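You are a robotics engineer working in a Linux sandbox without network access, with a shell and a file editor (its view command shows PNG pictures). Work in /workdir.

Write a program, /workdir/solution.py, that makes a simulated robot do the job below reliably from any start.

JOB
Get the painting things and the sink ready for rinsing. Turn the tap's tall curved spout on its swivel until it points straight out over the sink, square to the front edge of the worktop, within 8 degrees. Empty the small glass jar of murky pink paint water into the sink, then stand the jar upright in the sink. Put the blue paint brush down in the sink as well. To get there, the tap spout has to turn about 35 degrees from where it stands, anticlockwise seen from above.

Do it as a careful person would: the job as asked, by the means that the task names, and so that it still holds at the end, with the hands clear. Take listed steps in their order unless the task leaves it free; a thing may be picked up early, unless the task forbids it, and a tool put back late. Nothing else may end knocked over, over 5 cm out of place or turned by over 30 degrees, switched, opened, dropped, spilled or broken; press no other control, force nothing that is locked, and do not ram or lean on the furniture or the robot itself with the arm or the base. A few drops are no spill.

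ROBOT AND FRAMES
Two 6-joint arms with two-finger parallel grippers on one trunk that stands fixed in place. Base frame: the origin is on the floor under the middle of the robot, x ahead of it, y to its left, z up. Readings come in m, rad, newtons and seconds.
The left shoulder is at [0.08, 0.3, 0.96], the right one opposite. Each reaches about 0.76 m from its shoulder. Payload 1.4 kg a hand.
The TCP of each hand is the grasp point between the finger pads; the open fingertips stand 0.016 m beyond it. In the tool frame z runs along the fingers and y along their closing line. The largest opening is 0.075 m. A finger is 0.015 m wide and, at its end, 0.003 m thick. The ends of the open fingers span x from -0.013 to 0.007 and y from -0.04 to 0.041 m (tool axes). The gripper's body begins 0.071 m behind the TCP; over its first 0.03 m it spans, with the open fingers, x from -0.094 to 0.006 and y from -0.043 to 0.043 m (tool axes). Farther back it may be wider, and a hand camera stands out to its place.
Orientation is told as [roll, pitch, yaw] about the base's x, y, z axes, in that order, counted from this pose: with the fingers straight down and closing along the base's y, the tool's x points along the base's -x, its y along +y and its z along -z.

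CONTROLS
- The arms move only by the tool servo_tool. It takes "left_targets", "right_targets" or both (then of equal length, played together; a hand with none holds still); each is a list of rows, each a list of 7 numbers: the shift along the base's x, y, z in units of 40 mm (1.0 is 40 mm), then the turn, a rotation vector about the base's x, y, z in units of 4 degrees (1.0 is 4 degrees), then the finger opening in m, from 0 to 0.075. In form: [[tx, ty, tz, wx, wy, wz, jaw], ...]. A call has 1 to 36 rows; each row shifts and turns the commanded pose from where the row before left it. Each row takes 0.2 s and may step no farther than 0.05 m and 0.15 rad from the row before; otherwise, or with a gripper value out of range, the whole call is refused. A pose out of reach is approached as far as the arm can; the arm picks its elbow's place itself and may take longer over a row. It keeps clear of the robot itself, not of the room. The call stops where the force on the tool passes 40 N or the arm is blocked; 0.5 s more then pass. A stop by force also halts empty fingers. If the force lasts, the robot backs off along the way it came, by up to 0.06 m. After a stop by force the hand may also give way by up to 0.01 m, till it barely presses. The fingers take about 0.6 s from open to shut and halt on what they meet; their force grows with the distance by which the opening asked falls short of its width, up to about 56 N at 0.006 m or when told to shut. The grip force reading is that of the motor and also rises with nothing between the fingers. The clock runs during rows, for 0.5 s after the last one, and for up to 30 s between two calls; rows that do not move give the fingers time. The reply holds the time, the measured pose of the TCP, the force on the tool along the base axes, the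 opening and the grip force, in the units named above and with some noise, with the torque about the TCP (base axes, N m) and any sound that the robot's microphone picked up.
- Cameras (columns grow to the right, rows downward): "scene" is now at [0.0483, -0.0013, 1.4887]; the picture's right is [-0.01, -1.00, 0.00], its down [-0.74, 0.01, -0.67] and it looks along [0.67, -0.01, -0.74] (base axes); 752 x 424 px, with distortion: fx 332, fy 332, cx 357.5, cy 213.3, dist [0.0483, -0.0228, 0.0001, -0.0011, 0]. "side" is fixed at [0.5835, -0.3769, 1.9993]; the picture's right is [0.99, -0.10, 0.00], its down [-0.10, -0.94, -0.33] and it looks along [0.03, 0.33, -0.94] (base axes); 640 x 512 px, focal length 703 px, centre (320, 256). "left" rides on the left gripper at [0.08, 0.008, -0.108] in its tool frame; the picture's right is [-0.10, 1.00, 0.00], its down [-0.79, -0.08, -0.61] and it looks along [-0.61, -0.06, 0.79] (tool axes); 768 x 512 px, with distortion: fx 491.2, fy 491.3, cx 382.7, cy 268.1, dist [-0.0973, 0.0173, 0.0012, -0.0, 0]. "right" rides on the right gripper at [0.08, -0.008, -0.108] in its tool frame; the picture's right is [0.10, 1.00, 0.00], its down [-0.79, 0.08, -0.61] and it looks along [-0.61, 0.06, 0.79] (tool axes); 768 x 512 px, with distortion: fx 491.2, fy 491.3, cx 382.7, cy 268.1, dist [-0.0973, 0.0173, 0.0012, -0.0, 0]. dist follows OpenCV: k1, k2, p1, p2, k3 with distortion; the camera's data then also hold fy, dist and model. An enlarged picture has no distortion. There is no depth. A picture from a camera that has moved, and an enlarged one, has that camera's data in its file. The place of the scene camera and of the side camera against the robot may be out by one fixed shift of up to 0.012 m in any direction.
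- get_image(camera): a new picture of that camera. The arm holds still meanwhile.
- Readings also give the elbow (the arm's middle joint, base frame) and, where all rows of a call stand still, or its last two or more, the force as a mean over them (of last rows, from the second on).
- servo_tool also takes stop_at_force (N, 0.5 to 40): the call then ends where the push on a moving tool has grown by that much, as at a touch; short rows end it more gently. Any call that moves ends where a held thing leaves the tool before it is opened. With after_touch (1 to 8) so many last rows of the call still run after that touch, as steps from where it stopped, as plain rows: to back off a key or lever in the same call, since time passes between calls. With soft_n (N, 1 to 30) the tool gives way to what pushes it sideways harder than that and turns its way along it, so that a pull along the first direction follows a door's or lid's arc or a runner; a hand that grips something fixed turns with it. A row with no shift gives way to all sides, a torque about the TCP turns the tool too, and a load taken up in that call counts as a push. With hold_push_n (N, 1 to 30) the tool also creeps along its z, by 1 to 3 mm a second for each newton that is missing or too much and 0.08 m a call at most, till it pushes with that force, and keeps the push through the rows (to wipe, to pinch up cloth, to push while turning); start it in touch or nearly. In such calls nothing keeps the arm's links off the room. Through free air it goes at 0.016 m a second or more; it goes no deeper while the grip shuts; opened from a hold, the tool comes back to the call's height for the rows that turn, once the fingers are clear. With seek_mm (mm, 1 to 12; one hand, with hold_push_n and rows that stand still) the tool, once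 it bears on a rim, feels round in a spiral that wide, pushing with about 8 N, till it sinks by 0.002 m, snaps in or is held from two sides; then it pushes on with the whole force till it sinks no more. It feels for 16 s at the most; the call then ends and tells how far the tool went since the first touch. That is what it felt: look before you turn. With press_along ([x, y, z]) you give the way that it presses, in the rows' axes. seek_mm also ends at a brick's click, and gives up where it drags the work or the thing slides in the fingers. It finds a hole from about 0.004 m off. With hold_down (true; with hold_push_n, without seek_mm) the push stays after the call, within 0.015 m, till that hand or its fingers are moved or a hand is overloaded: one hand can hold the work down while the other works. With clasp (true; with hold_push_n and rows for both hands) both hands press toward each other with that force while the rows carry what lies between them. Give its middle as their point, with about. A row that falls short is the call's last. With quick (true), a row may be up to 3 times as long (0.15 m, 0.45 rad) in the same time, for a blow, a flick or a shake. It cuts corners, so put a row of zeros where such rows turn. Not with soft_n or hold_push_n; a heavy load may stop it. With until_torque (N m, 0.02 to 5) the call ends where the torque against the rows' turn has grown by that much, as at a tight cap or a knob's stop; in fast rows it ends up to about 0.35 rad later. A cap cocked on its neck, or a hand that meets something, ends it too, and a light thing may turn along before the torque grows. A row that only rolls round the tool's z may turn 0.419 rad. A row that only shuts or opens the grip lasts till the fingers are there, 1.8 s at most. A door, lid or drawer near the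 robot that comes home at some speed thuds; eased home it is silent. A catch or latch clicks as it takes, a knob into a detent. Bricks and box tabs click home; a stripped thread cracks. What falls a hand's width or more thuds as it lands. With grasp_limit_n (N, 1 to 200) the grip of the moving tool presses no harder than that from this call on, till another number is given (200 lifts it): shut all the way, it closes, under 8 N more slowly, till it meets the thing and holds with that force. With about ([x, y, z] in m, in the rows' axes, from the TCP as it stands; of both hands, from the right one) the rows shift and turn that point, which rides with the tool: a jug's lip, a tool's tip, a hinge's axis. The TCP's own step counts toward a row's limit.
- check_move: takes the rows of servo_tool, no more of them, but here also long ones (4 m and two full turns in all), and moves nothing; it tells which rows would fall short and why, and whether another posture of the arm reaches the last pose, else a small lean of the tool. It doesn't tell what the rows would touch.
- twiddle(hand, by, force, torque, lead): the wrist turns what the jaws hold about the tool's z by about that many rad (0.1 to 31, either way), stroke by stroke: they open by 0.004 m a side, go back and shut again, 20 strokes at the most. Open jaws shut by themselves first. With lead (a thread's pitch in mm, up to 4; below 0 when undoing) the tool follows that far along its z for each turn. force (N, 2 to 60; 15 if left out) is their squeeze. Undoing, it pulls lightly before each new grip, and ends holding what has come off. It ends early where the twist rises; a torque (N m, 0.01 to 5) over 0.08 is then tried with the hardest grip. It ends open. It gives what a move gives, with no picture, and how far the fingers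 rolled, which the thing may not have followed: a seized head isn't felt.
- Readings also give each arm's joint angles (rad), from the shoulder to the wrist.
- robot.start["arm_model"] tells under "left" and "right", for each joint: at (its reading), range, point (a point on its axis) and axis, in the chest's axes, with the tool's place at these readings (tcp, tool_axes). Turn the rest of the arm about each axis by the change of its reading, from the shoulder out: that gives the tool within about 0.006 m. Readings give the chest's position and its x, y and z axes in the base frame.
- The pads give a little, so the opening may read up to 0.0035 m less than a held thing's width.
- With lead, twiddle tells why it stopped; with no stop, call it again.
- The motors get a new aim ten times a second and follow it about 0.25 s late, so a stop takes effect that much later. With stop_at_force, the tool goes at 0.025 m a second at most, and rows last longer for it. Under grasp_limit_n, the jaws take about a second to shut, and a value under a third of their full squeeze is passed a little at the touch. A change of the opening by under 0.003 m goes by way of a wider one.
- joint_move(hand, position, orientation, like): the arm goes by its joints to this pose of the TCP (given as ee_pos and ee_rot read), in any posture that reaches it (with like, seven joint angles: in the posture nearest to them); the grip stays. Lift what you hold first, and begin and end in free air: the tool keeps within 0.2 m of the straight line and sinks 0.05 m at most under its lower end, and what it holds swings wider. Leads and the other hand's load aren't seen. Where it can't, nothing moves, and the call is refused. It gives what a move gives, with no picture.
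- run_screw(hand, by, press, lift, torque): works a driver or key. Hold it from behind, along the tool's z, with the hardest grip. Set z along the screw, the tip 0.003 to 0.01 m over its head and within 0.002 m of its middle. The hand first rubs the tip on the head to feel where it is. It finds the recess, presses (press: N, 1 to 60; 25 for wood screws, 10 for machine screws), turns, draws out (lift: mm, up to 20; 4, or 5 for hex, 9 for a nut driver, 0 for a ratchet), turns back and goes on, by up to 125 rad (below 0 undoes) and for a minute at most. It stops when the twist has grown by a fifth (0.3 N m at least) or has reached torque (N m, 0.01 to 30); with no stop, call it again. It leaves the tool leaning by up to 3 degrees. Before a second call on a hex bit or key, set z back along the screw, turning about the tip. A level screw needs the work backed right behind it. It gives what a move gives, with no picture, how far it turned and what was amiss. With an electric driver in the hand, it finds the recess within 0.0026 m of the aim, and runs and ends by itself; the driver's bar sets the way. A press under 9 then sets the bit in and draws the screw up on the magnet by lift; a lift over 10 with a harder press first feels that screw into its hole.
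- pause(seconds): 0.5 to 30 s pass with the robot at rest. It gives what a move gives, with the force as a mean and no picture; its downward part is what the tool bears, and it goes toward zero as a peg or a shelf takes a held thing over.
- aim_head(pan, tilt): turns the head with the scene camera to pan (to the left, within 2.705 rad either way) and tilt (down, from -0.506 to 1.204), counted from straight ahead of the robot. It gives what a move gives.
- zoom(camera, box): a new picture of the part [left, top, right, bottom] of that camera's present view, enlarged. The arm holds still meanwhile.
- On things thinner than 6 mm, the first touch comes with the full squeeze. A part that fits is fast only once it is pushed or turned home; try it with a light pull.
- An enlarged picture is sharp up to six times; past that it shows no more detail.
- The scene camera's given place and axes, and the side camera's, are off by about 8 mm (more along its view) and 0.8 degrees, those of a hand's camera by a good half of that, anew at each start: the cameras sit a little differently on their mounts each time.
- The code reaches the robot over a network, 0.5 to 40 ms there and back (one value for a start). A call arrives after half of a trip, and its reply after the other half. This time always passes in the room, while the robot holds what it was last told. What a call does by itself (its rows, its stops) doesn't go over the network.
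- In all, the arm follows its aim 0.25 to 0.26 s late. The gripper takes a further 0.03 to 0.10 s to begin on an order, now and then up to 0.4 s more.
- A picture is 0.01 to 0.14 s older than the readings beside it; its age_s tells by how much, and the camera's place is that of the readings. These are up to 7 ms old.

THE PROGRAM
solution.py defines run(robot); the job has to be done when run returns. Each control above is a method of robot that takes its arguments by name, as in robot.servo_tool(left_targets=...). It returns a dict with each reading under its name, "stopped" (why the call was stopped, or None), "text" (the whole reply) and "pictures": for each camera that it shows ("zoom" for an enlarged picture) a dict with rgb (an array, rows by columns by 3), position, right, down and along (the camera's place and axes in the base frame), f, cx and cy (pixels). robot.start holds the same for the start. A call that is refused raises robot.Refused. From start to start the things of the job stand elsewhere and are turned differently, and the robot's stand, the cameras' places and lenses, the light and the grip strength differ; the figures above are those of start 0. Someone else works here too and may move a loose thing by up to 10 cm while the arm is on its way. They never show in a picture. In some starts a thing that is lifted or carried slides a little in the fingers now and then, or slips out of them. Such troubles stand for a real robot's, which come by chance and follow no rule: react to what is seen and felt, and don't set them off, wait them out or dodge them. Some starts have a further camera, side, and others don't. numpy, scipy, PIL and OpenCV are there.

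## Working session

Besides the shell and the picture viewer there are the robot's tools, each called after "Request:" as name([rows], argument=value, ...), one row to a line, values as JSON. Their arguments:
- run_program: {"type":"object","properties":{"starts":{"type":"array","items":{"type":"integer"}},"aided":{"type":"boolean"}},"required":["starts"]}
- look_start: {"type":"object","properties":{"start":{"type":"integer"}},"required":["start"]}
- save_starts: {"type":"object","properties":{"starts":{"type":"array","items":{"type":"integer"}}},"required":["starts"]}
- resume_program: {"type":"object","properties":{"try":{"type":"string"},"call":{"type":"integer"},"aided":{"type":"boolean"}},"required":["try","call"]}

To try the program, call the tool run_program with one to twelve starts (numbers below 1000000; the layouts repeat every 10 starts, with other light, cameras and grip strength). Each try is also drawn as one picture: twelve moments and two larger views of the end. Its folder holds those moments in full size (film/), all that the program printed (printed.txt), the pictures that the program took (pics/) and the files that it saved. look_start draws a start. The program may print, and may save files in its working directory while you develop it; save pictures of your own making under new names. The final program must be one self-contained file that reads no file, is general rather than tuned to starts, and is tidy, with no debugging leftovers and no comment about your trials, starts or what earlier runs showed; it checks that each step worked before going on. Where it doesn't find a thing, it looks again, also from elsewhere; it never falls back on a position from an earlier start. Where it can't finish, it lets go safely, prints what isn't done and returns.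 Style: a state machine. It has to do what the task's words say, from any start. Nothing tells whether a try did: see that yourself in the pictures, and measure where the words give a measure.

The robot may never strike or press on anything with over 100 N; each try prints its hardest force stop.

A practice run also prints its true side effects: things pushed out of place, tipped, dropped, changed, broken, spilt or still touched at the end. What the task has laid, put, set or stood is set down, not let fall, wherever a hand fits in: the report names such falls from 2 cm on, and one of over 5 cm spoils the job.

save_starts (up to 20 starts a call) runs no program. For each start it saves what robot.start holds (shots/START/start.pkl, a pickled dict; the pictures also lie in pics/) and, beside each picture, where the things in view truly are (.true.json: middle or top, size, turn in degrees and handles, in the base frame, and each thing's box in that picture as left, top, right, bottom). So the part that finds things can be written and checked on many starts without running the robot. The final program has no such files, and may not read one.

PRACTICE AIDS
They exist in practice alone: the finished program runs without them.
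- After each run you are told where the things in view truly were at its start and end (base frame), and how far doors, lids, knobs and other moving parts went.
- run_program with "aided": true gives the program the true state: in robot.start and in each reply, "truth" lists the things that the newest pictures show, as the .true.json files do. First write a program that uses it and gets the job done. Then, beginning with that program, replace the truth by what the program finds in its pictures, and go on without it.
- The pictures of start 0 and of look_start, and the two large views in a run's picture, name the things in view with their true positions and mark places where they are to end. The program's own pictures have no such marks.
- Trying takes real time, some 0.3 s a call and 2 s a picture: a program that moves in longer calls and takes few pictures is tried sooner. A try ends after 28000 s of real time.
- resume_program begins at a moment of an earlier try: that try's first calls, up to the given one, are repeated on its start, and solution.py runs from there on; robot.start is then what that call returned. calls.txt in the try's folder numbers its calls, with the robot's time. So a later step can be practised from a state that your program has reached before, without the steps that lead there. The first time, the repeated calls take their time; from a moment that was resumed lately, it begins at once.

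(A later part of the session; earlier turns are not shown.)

View /workdir/v/jars043.png

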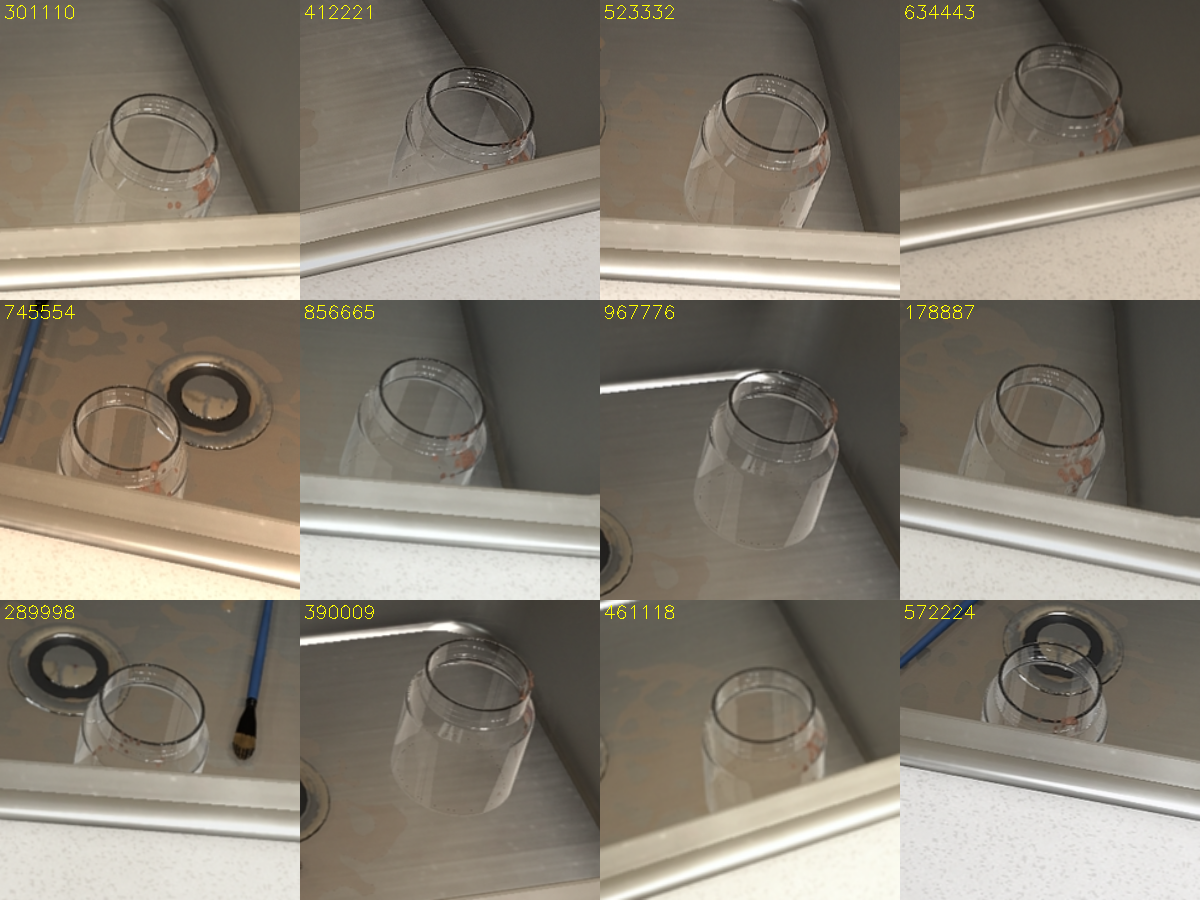

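```bash
cd /workdir && sed -n 1,520p solution.py
```

```text
"""Get the painting things and the sink ready for rinsing.

The job is a state machine (class Job): turn the spout, empty the jar, stand it in the sink and lay
the brush beside it. The sink is found first, and the head camera and both arms are then calibrated
against its edges. All places are in the sink's frame: the origin is on the floor under the middle
of the bowl, x runs toward the wall, y to the left and z up. Units are m, rad and N.
"""

import copy
import itertools
from collections import Counter
from dataclasses import dataclass, replace
from enum import Enum, auto

import cv2
import numpy as np
from scipy import ndimage
from scipy.optimize import least_squares
from scipy.spatial.transform import Rotation, Slerp

# The worktop and the sink.
WORKTOP_Z, DECK_Z, FLOOR_Z = 0.91, 0.913, 0.74
WORKTOP_FRONT, WORKTOP_BACK = -0.3165, 0.308
DECK_FRONT, DECK_BACK, DECK_SIDE = -0.2255, 0.2865, 0.271
BOWL_TOP, BOWL_FLOOR = np.array([0.187, 0.232]), np.array([0.165, 0.21])
DRAIN, DRAIN_RADIUS, DRAIN_SEAL_RADIUS = np.array([0.03, 0.0, FLOOR_Z]), 0.046, 0.031

# The tap.
TAP = np.array([0.235, 0.0, 0.0])
BEND_RADIUS, BEND_Z, NOZZLE_Z, TUBE_RADIUS = 0.095, 1.166, 1.115, 0.012

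# The jar and the brush.
JAR_HEIGHT, JAR_RADIUS, RIM_RADIUS = 0.095, 0.041, 0.0324
FULL_WEIGHT, EMPTY_WEIGHT = 3.4, 1.7
BRUSH_LENGTH, HANDLE_LENGTH, HANDLE_RADIUS = 0.18, 0.127, 0.004

# The robot.
OPEN, FINGERTIP, FINGER_EDGE, TRUNK_RADIUS = 0.075, 0.016, 0.006, 0.12
FINGERS_DOWN = np.diag([-1.0, 1.0, -1.0])

# How the things are handled. The jar is wider than the jaws, so its wall is pinched from above.
STRAIGHT = np.radians(5)        # the spout is straight within this angle
PINCH_LEAN = np.radians(40)     # the fingers lean forward by this angle, for the sake of reach
PINCH_BANK = np.radians(15)     # and outward by this one, along the jar's shoulder
PINCH_DEPTH = 0.03              # their tips go so far under the rim
PINCH_GAP = 0.036               # and pass the wall with this opening
LEAST_PINCH = 0.007             # shut closer than this, they hold too little of the curved wall
PIVOT_PER_GAP = 55.0            # as the jar pivots toward the line of the fingers, they close further
POUR_TILT = np.radians(135)     # at this tilt the jar's shoulder runs dry as well
BRUSH_GAP = 0.028               # the fingers go round the brush with this opening, and at one of these leans
BRUSH_LEANS = np.radians([-12, 0, 12, 24, 34, 42])

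UP = np.array([0.0, 0.0, 1.0])
ALL_WAYS = Rotation.create_group("I").apply([0.8, 0.48, 0.36])


# ---------------------------------------------------------------------------------------------
# Geometry
# ---------------------------------------------------------------------------------------------

def length(v):
    return np.linalg.norm(v, axis=-1)


def unit(v):
    return np.asarray(v, float) / (length(v)[..., None] + 1e-12)


def times(amounts, vectors):
    return np.asarray(amounts, float)[..., None] * vectors


def turn(vector):
    return Rotation.from_rotvec(np.reshape(vector, (-1, 3))).as_matrix().reshape(*np.shape(vector), 3)


def turn_vector(matrix):
    return Rotation.from_matrix(np.reshape(matrix, (-1, 3, 3))).as_rotvec().reshape(np.shape(matrix)[:-1])


def apply(matrices, vectors):
    return np.einsum("...ij,...j->...i", matrices, vectors)


def heading(angle):
    return np.stack([np.cos(angle), np.sin(angle), np.zeros_like(angle)], -1)


def bearing(v):
    return np.arctan2(v[..., 1], v[..., 0])


def combinations(*choices):
    """One array for each list of choices, together holding every combination."""
    return [axis.ravel() for axis in np.meshgrid(*choices, indexing="ij")]


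def tool_axes(yaw, lean, bank=0.0):
    """Fingers down, then leant forward, then banked sideways, then turned to face along yaw."""
    return turn(times(yaw, UP)) @ turn(times(bank, [1, 0, 0])) @ turn(times(lean, [0, -1, 0])) @ FINGERS_DOWN


def inside_bowl(points, half, corner=0.045):
    """How far points lie within a rounded rectangle about the bowl's middle; negative outside."""
    over = np.abs(points[..., :2]) - half + corner
    return corner - length(np.maximum(over, 0)) - np.minimum(over.max(-1), 0)


def balls_at(points, radius):
    return np.column_stack([points, np.broadcast_to(radius, len(points))])


def spout_line(angle):
    """The middle line of the spout from its foot to its outlet; angle 0 is straight out."""
    bend = np.linspace(0, np.pi, 19)
    out = BEND_RADIUS * np.r_[0, 1 - np.cos(bend), 2]
    height = np.r_[1.0, BEND_Z + BEND_RADIUS * np.sin(bend), NOZZLE_Z + TUBE_RADIUS]
    return TAP - np.outer(out, heading(angle)) + np.outer(height, UP)


def evolve(score, guesses, rounds, rng):
    """Improve a crowd of guesses by differential evolution, and return it with the best first."""
    guesses = guesses.copy()
    values = score(guesses)
    for _ in range(rounds):
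        leaders = guesses[rng.choice(np.argsort(-values)[:len(values) // 5], len(values))]
        offspring = guesses + 0.5 * (leaders - guesses + rng.permutation(guesses) - rng.permutation(guesses))
        new_values = score(offspring)
        better = new_values > values
        guesses[better], values[better] = offspring[better], new_values[better]
    return guesses[np.argsort(-values)]


# ---------------------------------------------------------------------------------------------
# Cameras and their calibration
# ---------------------------------------------------------------------------------------------

class View:
    """A picture and the camera that took it."""

    def __init__(self, picture):
        self.rgb = np.asarray(picture["rgb"])
        self.position = np.array(picture["position"], float)
        self.axes = turn(turn_vector(np.array([picture[k] for k in ("right", "down", "along")]).T))
        self.focal = np.array([picture["f"], picture.get("fy", picture["f"])], float)
        self.centre = np.array([picture["cx"], picture["cy"]], float)
        self.dist = np.array(picture.get("dist", np.zeros(5)), float)

    def placed(self, position, axes):
        other = copy.copy(self)
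        other.position, other.axes = position, axes
        return other

    def nudged(self, error):
        return self.placed(self.position + error[:3], turn(error[3:]) @ self.axes)

    def project(self, points):
        local = (np.asarray(points, float) - self.position) @ self.axes
        depth = np.maximum(local[..., 2], 1e-3)
        x, y = local[..., 0] / depth, local[..., 1] / depth
        k1, k2, p1, p2, k3 = self.dist
        r2 = np.minimum(x * x + y * y, 2.5)
        gain = 1 + r2 * (k1 + r2 * (k2 + r2 * k3))
        u = x * gain + 2 * p1 * x * y + p2 * (r2 + 2 * x * x)
        v = y * gain + 2 * p2 * x * y + p1 * (r2 + 2 * y * y)
        return np.clip(np.stack([u, v], -1) * self.focal + self.centre, -2e4, 2e4)

    def on_level(self, pixels, height):
        """Where the rays of these pixels meet a level plane."""
        flat = (np.reshape(pixels, (-1, 1, 2)) - self.centre) / self.focal
        flat = cv2.undistortPoints(flat, np.eye(3), self.dist).reshape(-1, 2)
        rays = np.column_stack([flat, np.ones(len(flat))]) @ self.axes.T
        return self.position + rays * (height - self.position[2]) / np.minimum(rays[:, 2:], -1e-3)

    def scale(self, point):
        """Pixels for each metre at a point."""
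        return self.focal[0] / max((point - self.position) @ self.axes[:, 2], 0.02)

    def shows(self, points, margin=10):
        pixels = self.project(points)
        ahead = (points - self.position) @ self.axes[:, 2] > 0.02
        return ahead & ((pixels > margin) & (pixels < np.array(self.rgb.shape[1::-1]) - margin)).all(-1)

    def covered(self, balls):
        """The pixels that some balls, rows of x, y, z and radius, hide."""
        mask = np.zeros(self.rgb.shape[:2], np.uint8)
        for ball in balls[self.shows(balls[:, :3], -200)]:
            skin = self.project(ball[:3] + ball[3] * ALL_WAYS)
            cv2.fillConvexPoly(mask, cv2.convexHull(np.int32(skin * 8)), 1, shift=3)
        return mask > 0

    def logs(self, blur=0.7):
        return cv2.GaussianBlur(np.log(self.rgb.astype(np.float32) + 10), (0, 0), blur)

    def whiteness(self, blur=0.7):
        return self.logs(blur) @ np.float32([0.15, 0.25, 0.6])


def sample(image, pixels):
    """The image's values at the pixels; not a number outside it."""
    return ndimage.map_coordinates(image, [pixels[..., 1], pixels[..., 0]], order=1, cval=np.nan)


class Outline:
    """Straight edges of a known thing, each running so that its brighter side is on the left."""

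    def __init__(self, edges):
        self.points = np.vstack([np.linspace(a, b, n + 2)[1:-1] for a, b, n in edges])
        self.along = np.vstack([np.tile(unit(np.subtract(b, a)), (n, 1)) for a, b, n in edges])
        self.edge = np.repeat(np.arange(len(edges)), [n for _, _, n in edges])

    def in_view(self, view):
        pixels = view.project(self.points)
        return pixels, unit(view.project(self.points + 1e-3 * self.along) - pixels)[:, ::-1] * [1, -1]

    def trace(self, view, image, reach):
        """Seek each edge point across its edge: the pixels, their normals, and which were found."""
        pixels, normals = self.in_view(view)
        offsets = np.arange(-reach - 1, reach + 1.01, 0.25)
        profile = sample(image, pixels[:, None] + offsets[:, None] * normals[:, None])
        rise, offsets = np.nan_to_num(profile[:, 8:] - profile[:, :-8]), offsets[4:-4]
        best = (np.sqrt(np.maximum(rise, 0)) * (1 - 0.4 * (offsets / reach) ** 2)).argmax(1)
        found = (rise[np.arange(len(best)), best] > 0.05) & np.isfinite(profile).all(1)
        return pixels + offsets[best, None] * normals, normals, found


def sink_outline():
    def rectangle(front, back, side, z, corner, n):
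        return [((front + corner, side, z), (back - corner, side, z), n),
                ((back, side - corner, z), (back, corner - side, z), n // 2),
                ((back - corner, -side, z), (front + corner, -side, z), n),
                ((front, corner - side, z), (front, side - corner, z), n)]

    seal = DRAIN + DRAIN_SEAL_RADIUS * heading(np.linspace(2 * np.pi, 0, 21))
    return Outline([((WORKTOP_FRONT, 0.7, WORKTOP_Z), (WORKTOP_FRONT, -0.7, WORKTOP_Z), 80),
                    ((WORKTOP_BACK, -0.8, WORKTOP_Z), (WORKTOP_BACK, 0.8, WORKTOP_Z), 60),
                    *rectangle(DECK_FRONT, DECK_BACK, DECK_SIDE, WORKTOP_Z, 0.015, 36),
                    *rectangle(-BOWL_TOP[0], *BOWL_TOP, WORKTOP_Z + 0.001, 0.045, 16),
                    *[(a, b, 1) for a, b in zip(seal, seal[1:])]])


def finger_corners(side, gap):
    """The corners of a finger's silhouette in its hand's camera, in tool axes."""
    corners = np.array([(0.006, 0.0228, -0.0473), (0.006, 0.0076, -0.0107), (0.006, 0.0029, 0.016),
                        (0.006, 0.0, 0.016), (-0.0071, 0.0, 0.016), (-0.0504, 0.002, -0.035)])
    return (corners + [0, gap / 2, 0]) * [1, side, 1]


def finger_outline(gap):
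    edges = []
    for side in (1, -1):
        corners = finger_corners(side, gap)
        edges += [(*(b, a)[::side], n) for a, b, n in zip(corners, corners[1:], (14, 12, 2, 5, 14))]
    return Outline(edges)


def finger_mask(view, gap):
    """The pixels of a hand camera, placed in tool axes, that its own gripper hides."""
    mask = np.zeros(view.rgb.shape[:2], np.uint8)
    parts = [np.vstack([finger_corners(side, gap), (0.007, side * (gap / 2 + 0.034), -0.06)]) for side in (1, -1)]
    for part in parts + [list(itertools.product((-0.05, 0.007), (-0.07, 0.07), (-0.058, -0.075)))]:
        cv2.fillConvexPoly(mask, cv2.convexHull(np.int32(view.project(part))), 1)
    return cv2.dilate(mask, np.ones((25, 25), np.uint8)) > 0


SINK_OUTLINE = sink_outline()


def match_outline(view, image, outline, doubt, coarsest):
    """Search from coarse to fine for the shift and turn of the camera that lay the outline on the image."""
    rng = np.random.default_rng(coarsest)
    root = np.linalg.cholesky(doubt + 1e-10 * np.eye(6))
    pixels, normals = outline.in_view(view)
    near = (np.abs(pixels - view.centre) < view.centre + 120).all(1)
    points, normals = outline.points[near] - view.position, normals[near]
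    known = np.isfinite(image)

    def scorer(width):
        soft = (cv2.GaussianBlur(np.nan_to_num(image), (0, 0), width / 2)
                / (cv2.GaussianBlur(known.astype(np.float32), (0, 0), width / 2) + 1e-6))
        soft[~known] = np.nan

        def score(guesses):
            errors = guesses @ root.T
            at = view.project((points - errors[:, None, :3]) @ turn(errors[:, 3:]) + view.position)
            contrast = np.nan_to_num(sample(soft, at + width * normals) - sample(soft, at - width * normals))
            return np.tanh(contrast / 0.2).sum(1) - 0.4 * (guesses ** 2).sum(1)
        return score

    guesses = rng.standard_normal((2000, 6))
    for width, rounds, keep in zip(np.geomspace(coarsest, 2.5, 5), (0, 8, 12, 12, 8), (250, 200, 120, 80, 1)):
        guesses = evolve(scorer(width), guesses, rounds, rng)[:keep]
    return root @ guesses[0]


def calibrate(place, image, outline, error, doubt):
    """Fit the errors of a camera's place to an outline in its image.

    place(error) gives the view, and doubt is the covariance of the errors so far. Returns the new
    errors, their covariance, and the share of the outline in view that lies on edges of the image,
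    all from the best of several attempts.
    """
    view = place(error)
    others = [place(error + 1e-5 * step) for step in np.eye(len(error))]
    effect = np.array([np.r_[other.position - view.position, turn_vector(other.axes @ view.axes.T)]
                       for other in others]).T / 1e-5
    view_doubt = effect @ doubt @ effect.T
    gain, weights = doubt @ effect.T @ np.linalg.inv(view_doubt), np.linalg.inv(np.linalg.cholesky(doubt))

    def misses(guess, seen, normals, found):
        return ((place(guess).project(outline.points) - seen) * normals).sum(1)[found]

    def cost(guess, reach, traced):
        miss = misses(guess, *traced)
        return np.r_[0.5 * miss / np.sqrt(1 + (2.5 * miss / reach) ** 2), weights @ (guess - error)]

    def attempt(coarsest):
        fitted = error + gain @ match_outline(view, image, outline, view_doubt, coarsest)
        for reach in (8, 5, 3, 2):
            traced = outline.trace(place(fitted), image, reach)
            fit = least_squares(cost, fitted, x_scale=0.01, max_nfev=8, args=(reach, traced))
            fitted = fit.x
        in_view = np.isfinite(sample(image, place(fitted).project(outline.points))).sum()
        share = (np.abs(misses(fitted, *traced)) < 1.3).sum() / max(in_view, 80)
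        return fitted, np.linalg.inv(fit.jac.T @ fit.jac), share

    return max(map(attempt, (16, 10, 6, 4)), key=lambda result: result[2])


# ---------------------------------------------------------------------------------------------
# Finding the things
# ---------------------------------------------------------------------------------------------

@dataclass(eq=False)
class Jar:
    rim: np.ndarray
    axis: np.ndarray
    full: bool = False

    @property
    def in_sink(self):
        return self.rim[2] < WORKTOP_Z

    def balls(self):
        return balls_at(self.rim - np.outer([0.034, 0.07], self.axis), 0.047)

    def carried(self, position, axes):
        """Where a jar that is given in tool axes is at this pose of the tool."""
        return Jar(position + apply(axes, self.rim), apply(axes, self.axis))

    def post(self):
        return (*self.rim, JAR_RADIUS)


@dataclass(eq=False)
class Brush:
    middle: np.ndarray
    direction: float

    @property
    def in_sink(self):
        return self.middle[2] < (WORKTOP_Z + FLOOR_Z) / 2

    def balls(self):
        along = np.linspace(-BRUSH_LENGTH / 2, BRUSH_LENGTH / 2, 16)
        return balls_at(self.middle + np.outer(along, heading(self.direction)), 0.012)


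def blobs(mask, least):
    """The pixels of each patch of a mask that has at least so many, the largest first."""
    _, labels, stats, _ = cv2.connectedComponentsWithStats(mask.astype(np.uint8))
    sizes = stats[1:, cv2.CC_STAT_AREA]
    return [np.argwhere(labels == k + 1)[:, ::-1] for k in np.argsort(-sizes) if sizes[k] >= least]


def tint(view, channel, against, grey=None):
    """How much one colour outweighs another, counted from the grey pixels, or else from the brightest."""
    logs = view.logs(1.0)
    excess, darkest = logs[..., channel] - logs[..., against], logs.min(-1)
    return excess - np.median(excess[darkest >= np.percentile(darkest, 85) if grey is None else grey])


def busyness(view, blur=1.0):
    return np.hypot(*np.gradient(view.logs(blur).mean(-1)))


def on_worktop(points, margin=0.0):
    x, y = points[..., 0], points[..., 1]
    return (x > WORKTOP_FRONT + margin) & (x < WORKTOP_BACK - margin) & (np.abs(y) < 0.95)


def resting_level(view, pixel, height):
    """The level of the surface under what a pixel shows at some height over it, or None."""
    if inside_bowl(view.on_level(pixel, DECK_Z + height)[0], BOWL_TOP) > 0:
        return FLOOR_Z
    point = view.on_level(pixel, WORKTOP_Z + height)[0]
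    if not on_worktop(point):
        return None
    return DECK_Z if point[0] > DECK_FRONT and abs(point[1]) < DECK_SIDE else WORKTOP_Z


def find_spout(view):
    """The spout's angle, from its glinting shape before the plain wall; None if it does not show."""
    width = 2 * TUBE_RADIUS * view.scale(TAP + [-BEND_RADIUS, 0, BEND_Z])
    grey = cv2.GaussianBlur(view.rgb[..., 1], (0, 0), 1.0)
    wall = cv2.medianBlur(grey, 2 * int(3 * width) + 1)
    odd = np.abs(np.log((grey + 10.0) / (wall + 10.0))) + 4 * busyness(view)
    votes = np.tanh((odd - 0.15) / 0.08)

    def shape(angle):
        line = np.int32(8 * view.project(spout_line(angle)))
        return cv2.polylines(np.zeros_like(grey), [line], False, 1, int(round(width)), shift=3) > 0

    best = max(np.radians(np.arange(-75, 75, 0.5)), key=lambda angle: votes[shape(angle)].sum())
    return best if votes[shape(best)].mean() > 0.5 else None


def find_water(view):
    """About where the rim is of a jar with pink water in it, or None."""
    pink = ndimage.binary_opening(tint(view, 0, 1) > 0.2, iterations=2)
    for pixels in blobs(pink, 40):
        level = resting_level(view, pixels.mean(0), 0.028)
        if level is not None:
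            water = view.on_level(pixels.mean(0), level + 0.028)[0]
            if 0.035 < np.sqrt(len(pixels)) / view.scale(water) < 0.12:
                return np.r_[water[:2], level + JAR_HEIGHT]
    return None


def shows_water(view, jar, fingers):
    """Whether a close view shows the lower half of the jar pinker than the pixels of the grey fingers."""
    inside = jar.rim - 0.065 * jar.axis + 0.015 * ALL_WAYS
    return np.mean(sample(tint(view, 0, 1, fingers), view.project(inside)) > 0.09) > 0.4


def rim_scorer(view, near, blur):
    """A function that tells how well the jar's dark rim shows round given middles."""
    scale = view.scale(near)
    image, width = view.logs(max(blur * scale, 0.6))[..., 0], max((0.0015 + 2 * blur) * scale, 2)
    circle = RIM_RADIUS * heading(np.linspace(0, 2 * np.pi, 40, endpoint=False))

    def score(rims):
        pixels = view.project(rims[:, None] + circle)
        across = width * unit(np.roll(pixels, 1, 1) - np.roll(pixels, -1, 1))[..., ::-1] * [1, -1]
        dip = np.minimum(sample(image, pixels + across), sample(image, pixels - across)) - sample(image, pixels)
        return np.tanh(np.maximum(np.nan_to_num(dip), -0.02) / 0.15).mean(1)
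    return score


def fit_rim(view, guess, spread, least=0.45):
    """The middle of an upright jar's rim, sought so far along x, y and z round the guess, or None."""
    rng = np.random.default_rng(0)
    rims = guess + spread * rng.uniform(-1, 1, (int(3000 + 1e6 * spread[0] * spread[1]), 3))
    for blur, rounds, keep in ((0.001, 0, 300), (0.0006, 8, 150), (0.0003, 20, 1)):
        score = rim_scorer(view, guess, blur)
        rims = evolve(score, rims, rounds, rng)[:keep]
    return rims[0] if score(rims)[0] > least else None


def find_jar(view, zoom, last):
    """The upright jar, sought over pink water, round where it last was and in the bowl, or None."""
    water = find_water(view)
    areas = [(water, 0.025), (last and last.rim, 0.1), ((FLOOR_Z + JAR_HEIGHT) * UP, 0.17)]
    for guess, spread in areas:
        if guess is not None and view.shows(guess):
            rim = fit_rim(zoom(guess, spread + 0.07), guess, (spread, spread, 0))
            if rim is not None:
                return Jar(rim, UP, full=water is not None and length(rim - water) < JAR_RADIUS)
    return None


def find_brush(view):
    """The brush, known by its thin dark blue handle with the black ferrule at one end, or None."""
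    blue, logs = tint(view, 2, 0), view.logs()

    def brightness(points, channel):
        return np.median(sample(logs[..., channel], view.project(points)))

    for pixels in itertools.chain.from_iterable(blobs(blue > least, 20) for least in (0.2, 0.1, 0.4)):
        level = resting_level(view, pixels.mean(0), HANDLE_RADIUS)
        if level is None:
            continue
        points = view.on_level(pixels, level + HANDLE_RADIUS)
        centre = points.mean(0)
        ways = np.linalg.svd(points - centre, full_matrices=False)[2]
        along, across, _ = ways @ (points - centre).T
        ends = [(centre + along.max() * ways[0], ways[0]), (centre + along.min() * ways[0], -ways[0])]
        beyond = [brightness(end + np.outer([0.008, 0.012, 0.016, 0.02], way), 2) for end, way in ends]
        thin = 0.5 < np.ptp(along) / HANDLE_LENGTH < 1.25 and across.std() < 0.006
        dark = brightness(points, 0) < brightness(points + times([[-0.012], [0.012]], ways[1]), 0)
        sides = view.project(points + times(np.outer([1, -1], np.linspace(0.015, 0.035, 5))[..., None], ways[1]))
        alone = np.mean(sample(blue, sides) > 0.6 * np.median(sample(blue, pixels)), axis=(1, 2)).max() < 0.12
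        if thin and dark and alone and np.ptp(beyond) > 0.2:
            end, way = ends[int(np.argmin(beyond))]
            middle = end - (HANDLE_LENGTH - BRUSH_LENGTH / 2) * way
            return Brush(np.r_[middle[:2], level], bearing(way))
    return None


def fit_brush(view, brush):
    """The sideways shift that lays the brush on a dark line in a close view; None if there is no such line."""
    along, across = heading(brush.direction + np.array([0, np.pi / 2]))
    away = along * np.sign((brush.middle - view.position) @ along)
    shifts = times(np.linspace(-0.025, 0.025, 51), across)
    line = brush.middle + HANDLE_RADIUS * UP + times(np.linspace(-0.07, 0.05, 13), away)
    profiles = sample(view.logs(2.0)[..., 0], view.project(line[view.shows(line), None] + shifts))
    dips = np.fmax(np.array([profiles[:, :-20], profiles[:, 20:]]) - profiles[:, 10:-10], 0)
    best = ndimage.gaussian_filter1d(np.tanh(dips.min(0) / 0.4).sum(0), 3).argmax()
    dark = ndimage.maximum_filter1d(dips.mean(0), 9)[:, best] > 0.25
    return shifts[best + 10] if dark.sum() >= max(len(dark) - 1, 3) else None


def find_clutter(view, known):
    """Posts (x, y, top, radius) round whatever stands on the worktop besides the known balls."""
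    height, width = view.rgb.shape[:2]
    ground = view.on_level(np.mgrid[:height, :width][::-1].reshape(2, -1).T, WORKTOP_Z).reshape(height, width, 3)
    deck = (ground[..., 0] > DECK_FRONT - 0.025) & (np.abs(ground[..., 1]) < DECK_SIDE + 0.025)
    hidden = ndimage.binary_dilation(view.covered(known), iterations=12)
    edges = (busyness(view, 1.3) > 0.025) & on_worktop(ground, 0.03) & ~deck & ~hidden
    x, y = combinations(np.arange(WORKTOP_FRONT, WORKTOP_BACK, 0.01), np.arange(-1, 1, 0.01))
```

```bash
cd /workdir && sed -n 520,1010p solution.py
```

```text
    x, y = combinations(np.arange(WORKTOP_FRONT, WORKTOP_BACK, 0.01), np.arange(-1, 1, 0.01))
    columns = np.column_stack([x, y, 0 * x + WORKTOP_Z])[:, None] + np.outer(np.arange(0, 0.25, 0.02), UP)
    posts = []
    for pixels in blobs(ndimage.binary_dilation(edges, iterations=4), 400):
        shape = cv2.fillConvexPoly(np.zeros((height, width)), cv2.convexHull(np.int32(pixels)), 1)
        tall = 0.02 * np.cumprod(sample(shape, view.project(columns)) > 0.5, axis=1).sum(1)
        if tall.max() > 0.05:
            middle, radius = cv2.minEnclosingCircle(np.float32(columns[tall > 0.05, 0, :2]))
            posts.append((*middle, WORKTOP_Z + tall.max(), radius))
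    return posts


# ---------------------------------------------------------------------------------------------
# Models of the arm and of the room
# ---------------------------------------------------------------------------------------------

def palm_balls(gap):
    """Balls, in tool axes, that cover the gripper and its camera up to the roots of the fingers."""
    middle = [(0.08, 0, -0.118, 0.026), (0.04, 0, -0.122, 0.012), (-0.044, 0, -0.105, 0.033)]
    half = np.array([(-0.011, gap / 2 + 0.016, -0.058, 0.018), (-0.05, gap / 2 + 0.016, -0.06, 0.018),
                     (-0.02, 0.022, -0.078, 0.022), (-0.072, 0.022, -0.078, 0.024)])
    return np.vstack([middle, half, half * [1, -1, 1, 1]])


def hand_balls(gap):
    finger = np.array([(-0.002, gap / 2 + 0.002, 0.009, 0.008), (-0.014, gap / 2 + 0.005, -0.022, 0.018)])
    return np.vstack([palm_balls(gap), finger, finger * [1, -1, 1, 1]])


class Kinematics:
    """Forward and closed-form inverse kinematics of one arm, in the base frame, from the robot's own model."""

    LEAST_BEND = 0.15
    STIFFNESS = np.array([80, 80, 80, 10, 10, 10])

    def __init__(self, model, chest):
        used = [i for i, axis in enumerate(model["axis"]) if np.any(axis)]
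        self.at = np.array(model["at"])[used]
        self.low, self.high = np.array(model["range"])[used].T
        self.points = np.array(model["point"])[used] + chest
        self.axes = unit(np.array(model["axis"])[used])
        self.tcp = np.array(model["tcp"]) + chest
        self.tool = turn(turn_vector(np.array(model["tool_axes"]).T))
        self.base, self.shoulder, elbow, wrist, yoke, flange = self.points
        hub = flange + self.axes[5] * ((yoke - flange) @ self.axes[5])
        self.upper, self.fore, self.link = length(np.diff([self.shoulder, elbow, wrist, hub], axis=0))
        self.hub = self.tool.T @ (hub - self.tcp)
        fingers = self.tool[:, 2]
        self.signs = np.sign([self.axes[0][2], 1, 1, 1,
                              self.axes[4] @ np.cross(fingers, self.axes[1]), self.axes[5] @ fingers])
        self.zero = self.at - self.signs * self._angles(self.tcp, self.tool)
        self.low[2] = self.zero[2] + self.LEAST_BEND
        self.link_balls = {1: balls_at(np.linspace(self.shoulder, elbow, 4)[2:], [0.04, 0.055]),
                           2: balls_at(np.linspace(elbow, wrist, 6)[1:], [0.036] * 4 + [0.046]),
                           3: balls_at([hub, hub + 1.4 * (yoke - hub)], 0.04)}

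    def _angles(self, position, axes):
        hub = position + axes @ self.hub
        swing = bearing(hub - self.base)
        out, side, fingers = heading(swing), heading(swing + np.pi / 2), axes[..., 2]
        pitch = (np.arctan2((fingers * out).sum(-1), fingers[..., 2]) + np.pi / 4) % (2 * np.pi) - np.pi / 4
        yaw = np.arcsin(np.clip((fingers * side).sum(-1), -1, 1))
        roll = np.arctan2((axes[..., 0] * side).sum(-1), (axes[..., 1] * side).sum(-1))
        far = length((hub - self.base)[..., :2]) - length((self.shoulder - self.base)[:2]) - self.link * np.sin(pitch)
        high = hub[..., 2] - self.shoulder[2] - self.link * np.cos(pitch)
        cosine = (far ** 2 + high ** 2 - self.upper ** 2 - self.fore ** 2) / (2 * self.upper * self.fore)
        bend = np.arccos(np.clip(cosine, -1, 1))
        lift = np.arctan2(far, high) - np.arctan2(self.fore * np.sin(bend), self.upper + self.fore * np.cos(bend))
        return np.stack([swing, lift, bend, pitch - lift - bend, yaw, roll], -1)

    def inverse(self, position, axes):
        return self.zero + self.signs * self._angles(position, axes)

    def slack(self, joints):
        """How far the joints are from their nearest end; a stretched elbow counts as one."""
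        return np.minimum(joints - self.low, self.high - joints).min(-1)

    def _links(self, joints):
        turned, shifted = np.eye(3), np.zeros(3)
        for k, (point, axis) in enumerate(zip(self.points, self.axes)):
            step = turn((joints[..., k, None] - self.at[k]) * axis)
            turned, shifted = turned @ step, shifted + apply(turned, point - step @ point)
            yield turned, shifted

    def forward(self, joints):
        *_, (turned, shifted) = self._links(joints)
        return turned @ self.tcp + shifted, turned @ self.tool

    def sag(self, joints):
        """How far each joint gives way for each newton that hangs on the TCP."""
        heights = self.forward(joints[..., None, :] + 1e-4 * np.eye(7, 6))[0][..., 2]
        return (heights[..., :6] - heights[..., 6:]) / 1e-4 / self.STIFFNESS

    def balls(self, joints, hand):
        """The middles and radii of balls that cover the arm, with those of the hand given in tool axes."""
        parts = {**self.link_balls, 5: balls_at(self.tcp + hand[:, :3] @ self.tool.T, hand[:, 3])}
        middles = [parts[k][:, :3] @ np.swapaxes(turned, -1, -2) + shifted[..., None, :]
                   for k, (turned, shifted) in enumerate(self._links(joints)) if k in parts]
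        return np.concatenate(middles, -2), np.vstack(list(parts.values()))[:, 3]


@dataclass(eq=False)
class Room:
    """What the arms must keep clear of. A post is an upright cylinder: x, y, top and radius."""

    spout: float
    posts: list
    jar: Jar = None

    TAP_POSTS = [(TAP[0], 0, BEND_Z, TUBE_RADIUS), (TAP[0], -0.025, 1.07, 0.05)]

    def without_jar(self):
        return replace(self, jar=None)

    def distance(self, points):
        def corner(a, b):
            return np.where((a > 0) & (b > 0), np.hypot(a, b), np.maximum(a, b))

        x, y, z = np.moveaxis(points, -1, 0)
        taper = np.clip((DECK_Z - z) / (DECK_Z - FLOOR_Z), 0, 1) * (BOWL_TOP - BOWL_FLOOR)[0]
        furniture = corner(np.maximum(inside_bowl(points, BOWL_TOP) - taper, WORKTOP_FRONT - x), z - DECK_Z)
        out = (TAP - points) @ heading(self.spout) - BEND_RADIUS
        off_tube = np.where(z > BEND_Z, np.hypot(out, z - BEND_Z) - BEND_RADIUS,
                            np.hypot(out - BEND_RADIUS, np.maximum(NOZZLE_Z + TUBE_RADIUS - z, 0)))
        spout = np.hypot(off_tube, (TAP - points) @ heading(self.spout + np.pi / 2)) - TUBE_RADIUS
        distances = [furniture, spout, z - FLOOR_Z, WORKTOP_BACK - x]
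        posts = self.TAP_POSTS + self.posts + ([self.jar.post()] if self.jar else [])
        distances += [corner(np.hypot(x - a, y - b) - radius, z - top) for a, b, top, radius in posts]
        return np.min(distances, axis=0)


# ---------------------------------------------------------------------------------------------
# The head and the arms
# ---------------------------------------------------------------------------------------------

class Setback(Exception):
    """A step did not work out."""


class Head:
    """The head camera. Its error is the shift and turn that take it into the sink's frame."""

    TILT = 0.74
    AHEAD = np.array([-0.65, 0, 0, 0, 0, 0])
    DOUBT = np.diag([0.06, 0.2, 0.012, 0.018, 0.018, 0.03]) ** 2

    def __init__(self, robot):
        self.robot = robot
        self.pan = self.error = self.whole = None

    @property
    def base(self):
        return self.error[:3] * [1, 1, 0]

    def aim(self, pan):
        """Turn the head and calibrate it against the sink. False if the sink is not made out."""
        if pan != self.pan:
            self.robot.aim_head(pan=float(pan), tilt=self.TILT)
            self.robot.pause(seconds=0.5)
            view = self._picture()
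            error, _, share = calibrate(view.nudged, view.whiteness(), SINK_OUTLINE, self.AHEAD, self.DOUBT)
            self.pan = None
            if share > 0.81:
                self.pan, self.error, self.whole = pan, error, view.nudged(error)
        return pan == self.pan

    def _picture(self):
        return View(self.robot.get_image(camera="scene")["pictures"]["scene"])

    def look(self):
        return self._picture().nudged(self.error)

    def zoom(self, point, radius):
        pixels = np.clip(self.whole.project(point + radius * ALL_WAYS), 0, self.whole.rgb.shape[1::-1])
        box = [int(edge) for edge in (*pixels.min(0), *pixels.max(0))]
        return View(self.robot.zoom(camera="scene", box=box)["pictures"]["zoom"]).nudged(self.error)


class Arm:
    """One arm. Its error holds six joint offsets, the base's place, and its camera's shift and turn."""

    DOUBT = np.diag([0.012, 0.01, 0.015, 0.045, 0.025, 0.05, 0.018, 0.015, 0.004] + [0.006] * 3 + [0.005] * 3) ** 2
    DRIFT = np.diag([0.002] * 6 + [0.001] * 3 + [0.0002] * 6) ** 2
    PARKED = np.array([-0.9, -0.7, 1.9, 1.2, np.pi / 2, 0.0])
    MOST_LAG = np.array([0.08, 0.08, 0.08, 0.25, 0.25, 0.25])
    BRISK, GENTLE, STEADY, SLOW = 0.03, 0.015, 0.01, 0.005

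    def __init__(self, robot, side):
        self.robot, self.side = robot, side
        self.model = Kinematics(robot.start["arm_model"][side], np.array(robot.start["chest position"]))
        self.error, self.doubt, self.good_views = np.zeros(15), self.DOUBT, 0
        self._read(robot.start)
        self.command = self.goal = self.joints
        self.jaw = self.opening = self.first_gap = OPEN
        self.weight, self.load, self.trail = 0.0, np.zeros((0, 4)), []
        view, (position, axes) = View(robot.start["pictures"][side]), self.reading
        self.camera = view.placed(axes.T @ (view.position - position), axes.T @ view.axes)

    def _read(self, reply):
        axes = Rotation.from_euler("xyz", reply[f"{self.side}_ee_rot"]).as_matrix() @ FINGERS_DOWN
        self.reading = np.array(reply[f"{self.side}_ee_pos"]), axes
        self.gap = reply[f"{self.side}_finger_gap"]

    # Where the arm truly is.

    @property
    def joints(self):
        return self.model.inverse(*self.reading)

    @property
    def pose(self):
        return self.pose_at(self.joints, self.error)

    @property
    def shoulder(self):
        return self.model.base + self.error[6:9]

    @property
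    def calibrated(self):
        return self.good_views >= 4

    @property
    def holds(self):
        return len(self.load) > 0 and self.gap > 0.002

    @property
    def hand(self):
        return np.vstack([hand_balls(self.gap), self.load])

    def pose_at(self, joints, error):
        position, axes = self.model.forward(joints + error[:6])
        return position + error[6:9], axes

    def joints_for(self, position, axes):
        return self.model.inverse(position - self.error[6:9], axes) - self.error[:6]

    def balls(self, joints, hand):
        middles, radii = self.model.balls(joints + self.error[:6], hand)
        return middles + self.error[6:9], radii

    def clearance(self, joints, room, hand):
        middles, radii = self.balls(joints, hand)
        from_trunk = length((middles - self.error[6:9])[..., :2]) - TRUNK_RADIUS
        return (np.minimum(room.distance(middles), from_trunk) - radii).min(-1)

    # Looking.

    def view_at(self, view, joints, error):
        (position, axes), mount = self.pose_at(joints, error), self.camera.nudged(error[9:])
        return view.placed(position + axes @ mount.position, axes @ mount.axes)

    def look(self):
        view = View(self.robot.get_image(camera=self.side)["pictures"][self.side])
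        axes = view.axes @ self.camera.axes.T
        self.reading = view.position - axes @ self.camera.position, axes
        return self.view_at(view, self.joints, self.error)

    def hidden_pixels(self):
        return finger_mask(self.camera.nudged(self.error[9:]), self.gap)

    def calibrate_camera(self, view):
        """Learn from the fingers in a picture how the camera sits on the hand."""
        self._learn(lambda error: self.camera.nudged(error[9:]), view.whiteness(), finger_outline(self.gap))

    def calibrate_joints(self, view):
        """Learn from the sink in a picture, just taken, where the arm truly is."""
        joints, image = self.joints, np.where(self.hidden_pixels(), np.nan, view.whiteness())
        self.good_views += self._learn(lambda error: self.view_at(view, joints, error), image, SINK_OUTLINE)

    def _learn(self, place, image, outline):
        error, doubt, share = calibrate(place, image, outline, self.error, self.doubt + self.DRIFT)
        if share > 0.7:
            self.error, self.doubt = error, doubt
        return share > 0.7

    # Moving.

    def _play(self, postures, **options):
        positions, axes = self.model.forward(np.vstack([self.command, postures]))
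        spins = np.degrees(turn_vector(axes[1:] @ np.swapaxes(axes[:-1], 1, 2)))
        rows = np.column_stack([np.diff(positions, axis=0) / 0.04, spins / 4, [self.jaw] * len(spins)]).tolist()
        for first in range(0, len(rows), 36):
            reply = self.robot.servo_tool(**{f"{self.side}_targets": rows[first:first + 36]}, **options)
            self.command = postures[first:first + 36][-1]
            self._read(reply)
            if reply["stopped"] or "out of reach" in reply["text"]:
                self._cut_short(reply["stopped"] or "a pose is out of reach")
            if len(self.load) and not self.holds:
                self.goal = self.command
                raise Setback("the hand has lost what it held")

    def _cut_short(self, why):
        """Go on if the robot has merely taken the lag of its soft joints for a hindrance. Else stay here."""
        merely_lags = ("blocked" in why or "reach" in why) and all(abs(self.command - self.joints) < self.MOST_LAG)
        if not (merely_lags and self._restate()):
            self.goal = self.joints
            self.command = self.goal + self.holds * self.weight * self.model.sag(self.goal)
            self._restate()
            raise Setback(why)

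    def _restate(self):
        """Give the command outright, since rows are only steps from it and a stop changes it. True if that works."""
        position, axes = self.model.forward(self.command)
        angles = Rotation.from_matrix(axes @ FINGERS_DOWN.T).as_euler("xyz")
        try:
            reply = self.robot.joint_move(hand=self.side, position=position.tolist(), orientation=angles.tolist(),
                                          like=np.insert(self.command, 2, 0.0).tolist())
        except self.robot.Refused:
            return False
        self._read(reply)
        return not reply["stopped"]

    def move(self, postures, pace, weight=None):
        """Move through postures, easing in and out, with pace as the step of a row.

        The joints are soft, so they are led by as much as the weight in the hand pulls them back.
        """
        postures = np.vstack([self.goal, postures])
        positions, axes = self.model.forward(postures)
        legs = np.max([length(np.diff(positions, axis=0)), np.abs(np.diff(postures, axis=0)).max(1) / 3.5,
                       length(turn_vector(axes[1:] @ np.swapaxes(axes[:-1], 1, 2))) / 3.5], axis=0)
        marks = np.r_[0, np.cumsum(legs + 1e-9)]
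        part = np.cumsum(np.convolve(np.ones(int(np.ceil(marks[-1] / pace))), [1, 1, 1, 0, 0]))
        part = part / part[-1]
        steps = np.transpose([np.interp(part * marks[-1], marks, joint) for joint in postures.T])
        old_lead = self.command - self.goal - self.weight * self.model.sag(self.goal)
        weights = self.weight + part * (0 if weight is None else weight - self.weight)
        self.goal, self.weight = steps[-1], weights[-1]
        self.trail.extend(steps)
        self._play(steps + times(weights, self.model.sag(steps)) + times(1 - part, old_lead))

    def follow(self, positions, axes, pace=GENTLE, weight=None):
        """Move in straight lines through one pose or several."""
        position, now = self.pose_at(self.goal, self.error)
        positions, axes = np.vstack([position, positions]), np.vstack([[now], np.reshape(axes, (-1, 3, 3))])
        marks, fine = np.arange(len(positions)), np.arange(1, 8 * len(positions) - 7) / 8
        positions = np.transpose([np.interp(fine, marks, axis) for axis in positions.T])
        self.move(self.joints_for(positions, Slerp(marks, Rotation.from_matrix(axes))(fine).as_matrix()), pace, weight)

    def settle(self, within=0.0015, most=0.05):
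        """Lead the joints against their friction, by most rad at the most, till the hand is at its goal."""
        start = self.command
        for _ in range(4):
            if length(self.pose[0] - self.pose_at(self.goal, self.error)[0]) < within:
                break
            command = np.clip(self.command + 0.75 * (self.goal - self.joints), start - most, start + most)
            self._play(self.command + times([0.3, 0.6, 0.85, 1, 1], command - self.command))

    def grip(self, force=200):
        self.jaw = 0.0
        self._play([self.command] * 5, grasp_limit_n=force)
        self.first_gap, self.trail = self.gap, [self.goal]

    def put_back(self):
        """Go back to where the fingers gripped, by the way that the hand has come, and let go there."""
        apart = length(self.trail - self.joints)
        self.move(self.trail[np.argmax(apart < apart.min() + 0.03)::-1], self.STEADY)
        self.move(self.goal, self.SLOW, weight=0.0)
        self.let_go()

    def open(self, opening=None):
        """Open the fingers so wide, or else as wide as they were before they gripped."""
        self.weight, self.load = 0.0, np.zeros((0, 4))
        self.jaw = self.opening = opening or self.opening
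        self._play([self.command] * 5)

    def let_go(self, opening=None):
        """Stop pushing on what the fingers hold, then open them."""
        self.move(self.joints, self.SLOW)
        self.open(opening)

    def travel(self, goal, room):
        """Go to a posture by a smooth way round whatever is in the room."""
        start, part, rng = self.goal, np.linspace(0, 1, 31), np.random.default_rng(0)

        def way(bows):
            return start + times(part, goal - start) + np.sin(np.pi * np.outer(part, [1, 2])) @ bows.reshape(-1, 2, 6)

        def score(bows):
            joints = way(bows)
            cramped = (np.maximum(1 - self.clearance(joints, room, self.hand) / 0.06, 0) ** 4
                       + np.maximum(1 - self.model.slack(joints) / 0.1, 0) ** 4)
            return -cramped.sum(1) - 0.3 * (bows ** 2).sum(1)

        for spread in (0.15, 0.3, 0.5):
            guesses = np.linspace(0, spread, 60)[:, None] * rng.standard_normal((60, 12))
            joints = way(evolve(score, guesses, 30, rng)[0])[0]
            clear, slack = self.clearance(joints, room, self.hand), self.model.slack(joints)
            if clear.min() > min(0.015, *clear[[0, -1]]) - 0.003 and slack.min() >= min(0.01, *slack[[0, -1]]):
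                return self.move(joints[1:], self.BRISK)
        raise Setback(f"the {self.side} arm has no free way")

    def rise(self):
        """Lift the camera straight up, leaning the hand no more than the wrist needs."""
        position, axes = self.pose
        camera, sideways = position + axes @ self.camera.position, np.cross(position - self.shoulder, UP)
        cameras = camera + times(np.linspace(0, max(1.2 - camera[2], 0), 13)[np.r_[0, 0:13]], UP)
        leant = turn(times(np.linspace(0, 1.4, 71), unit(sideways))) @ axes
        positions = cameras[:, None] - leant @ self.camera.position
        slack = self.model.slack(self.joints_for(positions, np.broadcast_to(leant, (14, 71, 3, 3))))
        least = np.minimum(slack, 0.1).argmax(1)
        self.follow(positions[np.arange(14), least], leant[least])

    def lower(self, room):
        """Lower the hand straight down till what it holds rests on whatever is under it."""
        position, axes = self.pose
        positions = position - times(np.arange(0, 0.5, 0.005), UP)
        free = self.clearance(self.joints_for(positions, axes), room, self.hand) > -0.015
        self.follow(positions[free.argmin()], axes, self.SLOW, weight=0.0)

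    def park(self, room):
        if not np.allclose(self.goal, self.PARKED):
            self.travel(self.PARKED, room)
            self._restate()
            self.open(OPEN)


# ---------------------------------------------------------------------------------------------
# Planning
# ---------------------------------------------------------------------------------------------

@dataclass(eq=False)
class Way:
    """Poses for one hand to take in turn. At an ease of 1 it keeps 15 mm and 0.1 rad to spare."""

    arm: Arm
    positions: np.ndarray
    axes: np.ndarray
    ease: float
    worth: float

    def __getitem__(self, index):
        return self.positions[index], self.axes[index]

    @property
    def possible(self):
        return self.ease > 0.4

    @property
    def first_joints(self):
        return self.arm.joints_for(*self[0])

    def shifted(self, shift):
        return replace(self, positions=self.positions + shift)

    def liked(self, more):
        return replace(self, worth=self.worth + more)

    def leading_to(self, *later):
        """The same way, judged together with those that have to follow it."""
        ways = (self, *later)
        return replace(self, ease=min(way.ease for way in ways), worth=sum(way.worth for way in ways))


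def best_way(arm, room, positions, axes, hand, liking=0.0):
    """The best of many ways, given as arrays of ways by poses."""
    axes = np.broadcast_to(axes, (*positions.shape, 3))
    joints = arm.joints_for(positions, axes)
    ease = arm.model.slack(joints).min(1) / 0.1
    within = ease > 0
    if within.any():
        ease[within] = np.minimum(ease[within], arm.clearance(joints[within], room, hand).min(1) / 0.015)
    worth = liking - 4 * np.exp(-1.5 * ease) - 0.3 * np.abs(np.diff(joints, axis=1)).max((1, 2)) ** 2
    best = worth.argmax()
    return Way(arm, positions[best], axes[best], ease[best], worth[best])


def choose(ways, purpose):
    possible = [way for way in ways if way.possible]
    if not possible:
        raise Setback(f"no hand can {purpose}")
    return max(possible, key=lambda way: way.worth)


def lookouts(arm, room, points, rng):
    """Safe postures high over the worktop, and which of the points the hand camera shows in each."""
    joints = rng.uniform([-0.3, -0.5, 0.8, -0.2, 0.7, -1.7], [0.9, 0.9, 2.2, 1.4, 2.4, 1.7], (1500, 6))
    joints = joints[(arm.clearance(joints, room, arm.hand) > 0.08) & (arm.pose_at(joints, arm.error)[0][:, 2] < 1.25)]
    free = 1.0 - arm.hidden_pixels()

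    def shown(view):
        pixels = view.project(points)
        in_sight = (points[:, 2] > FLOOR_Z) | (inside_bowl(view.on_level(pixels, DECK_Z), BOWL_TOP) > 0)
        return view.shows(points, 30) & (sample(free, pixels) > 0.5) & in_sight

    return joints, np.array([shown(arm.view_at(arm.camera, posture, arm.error)) for posture in joints])


def plan_search(arm, room, rng):
    """A few postures whose pictures together show the most of the bowl, the worktop and the spout."""
    floor = np.column_stack(combinations(np.linspace(-0.15, 0.15, 13), np.linspace(-0.19, 0.19, 15), [FLOOR_Z]))
```

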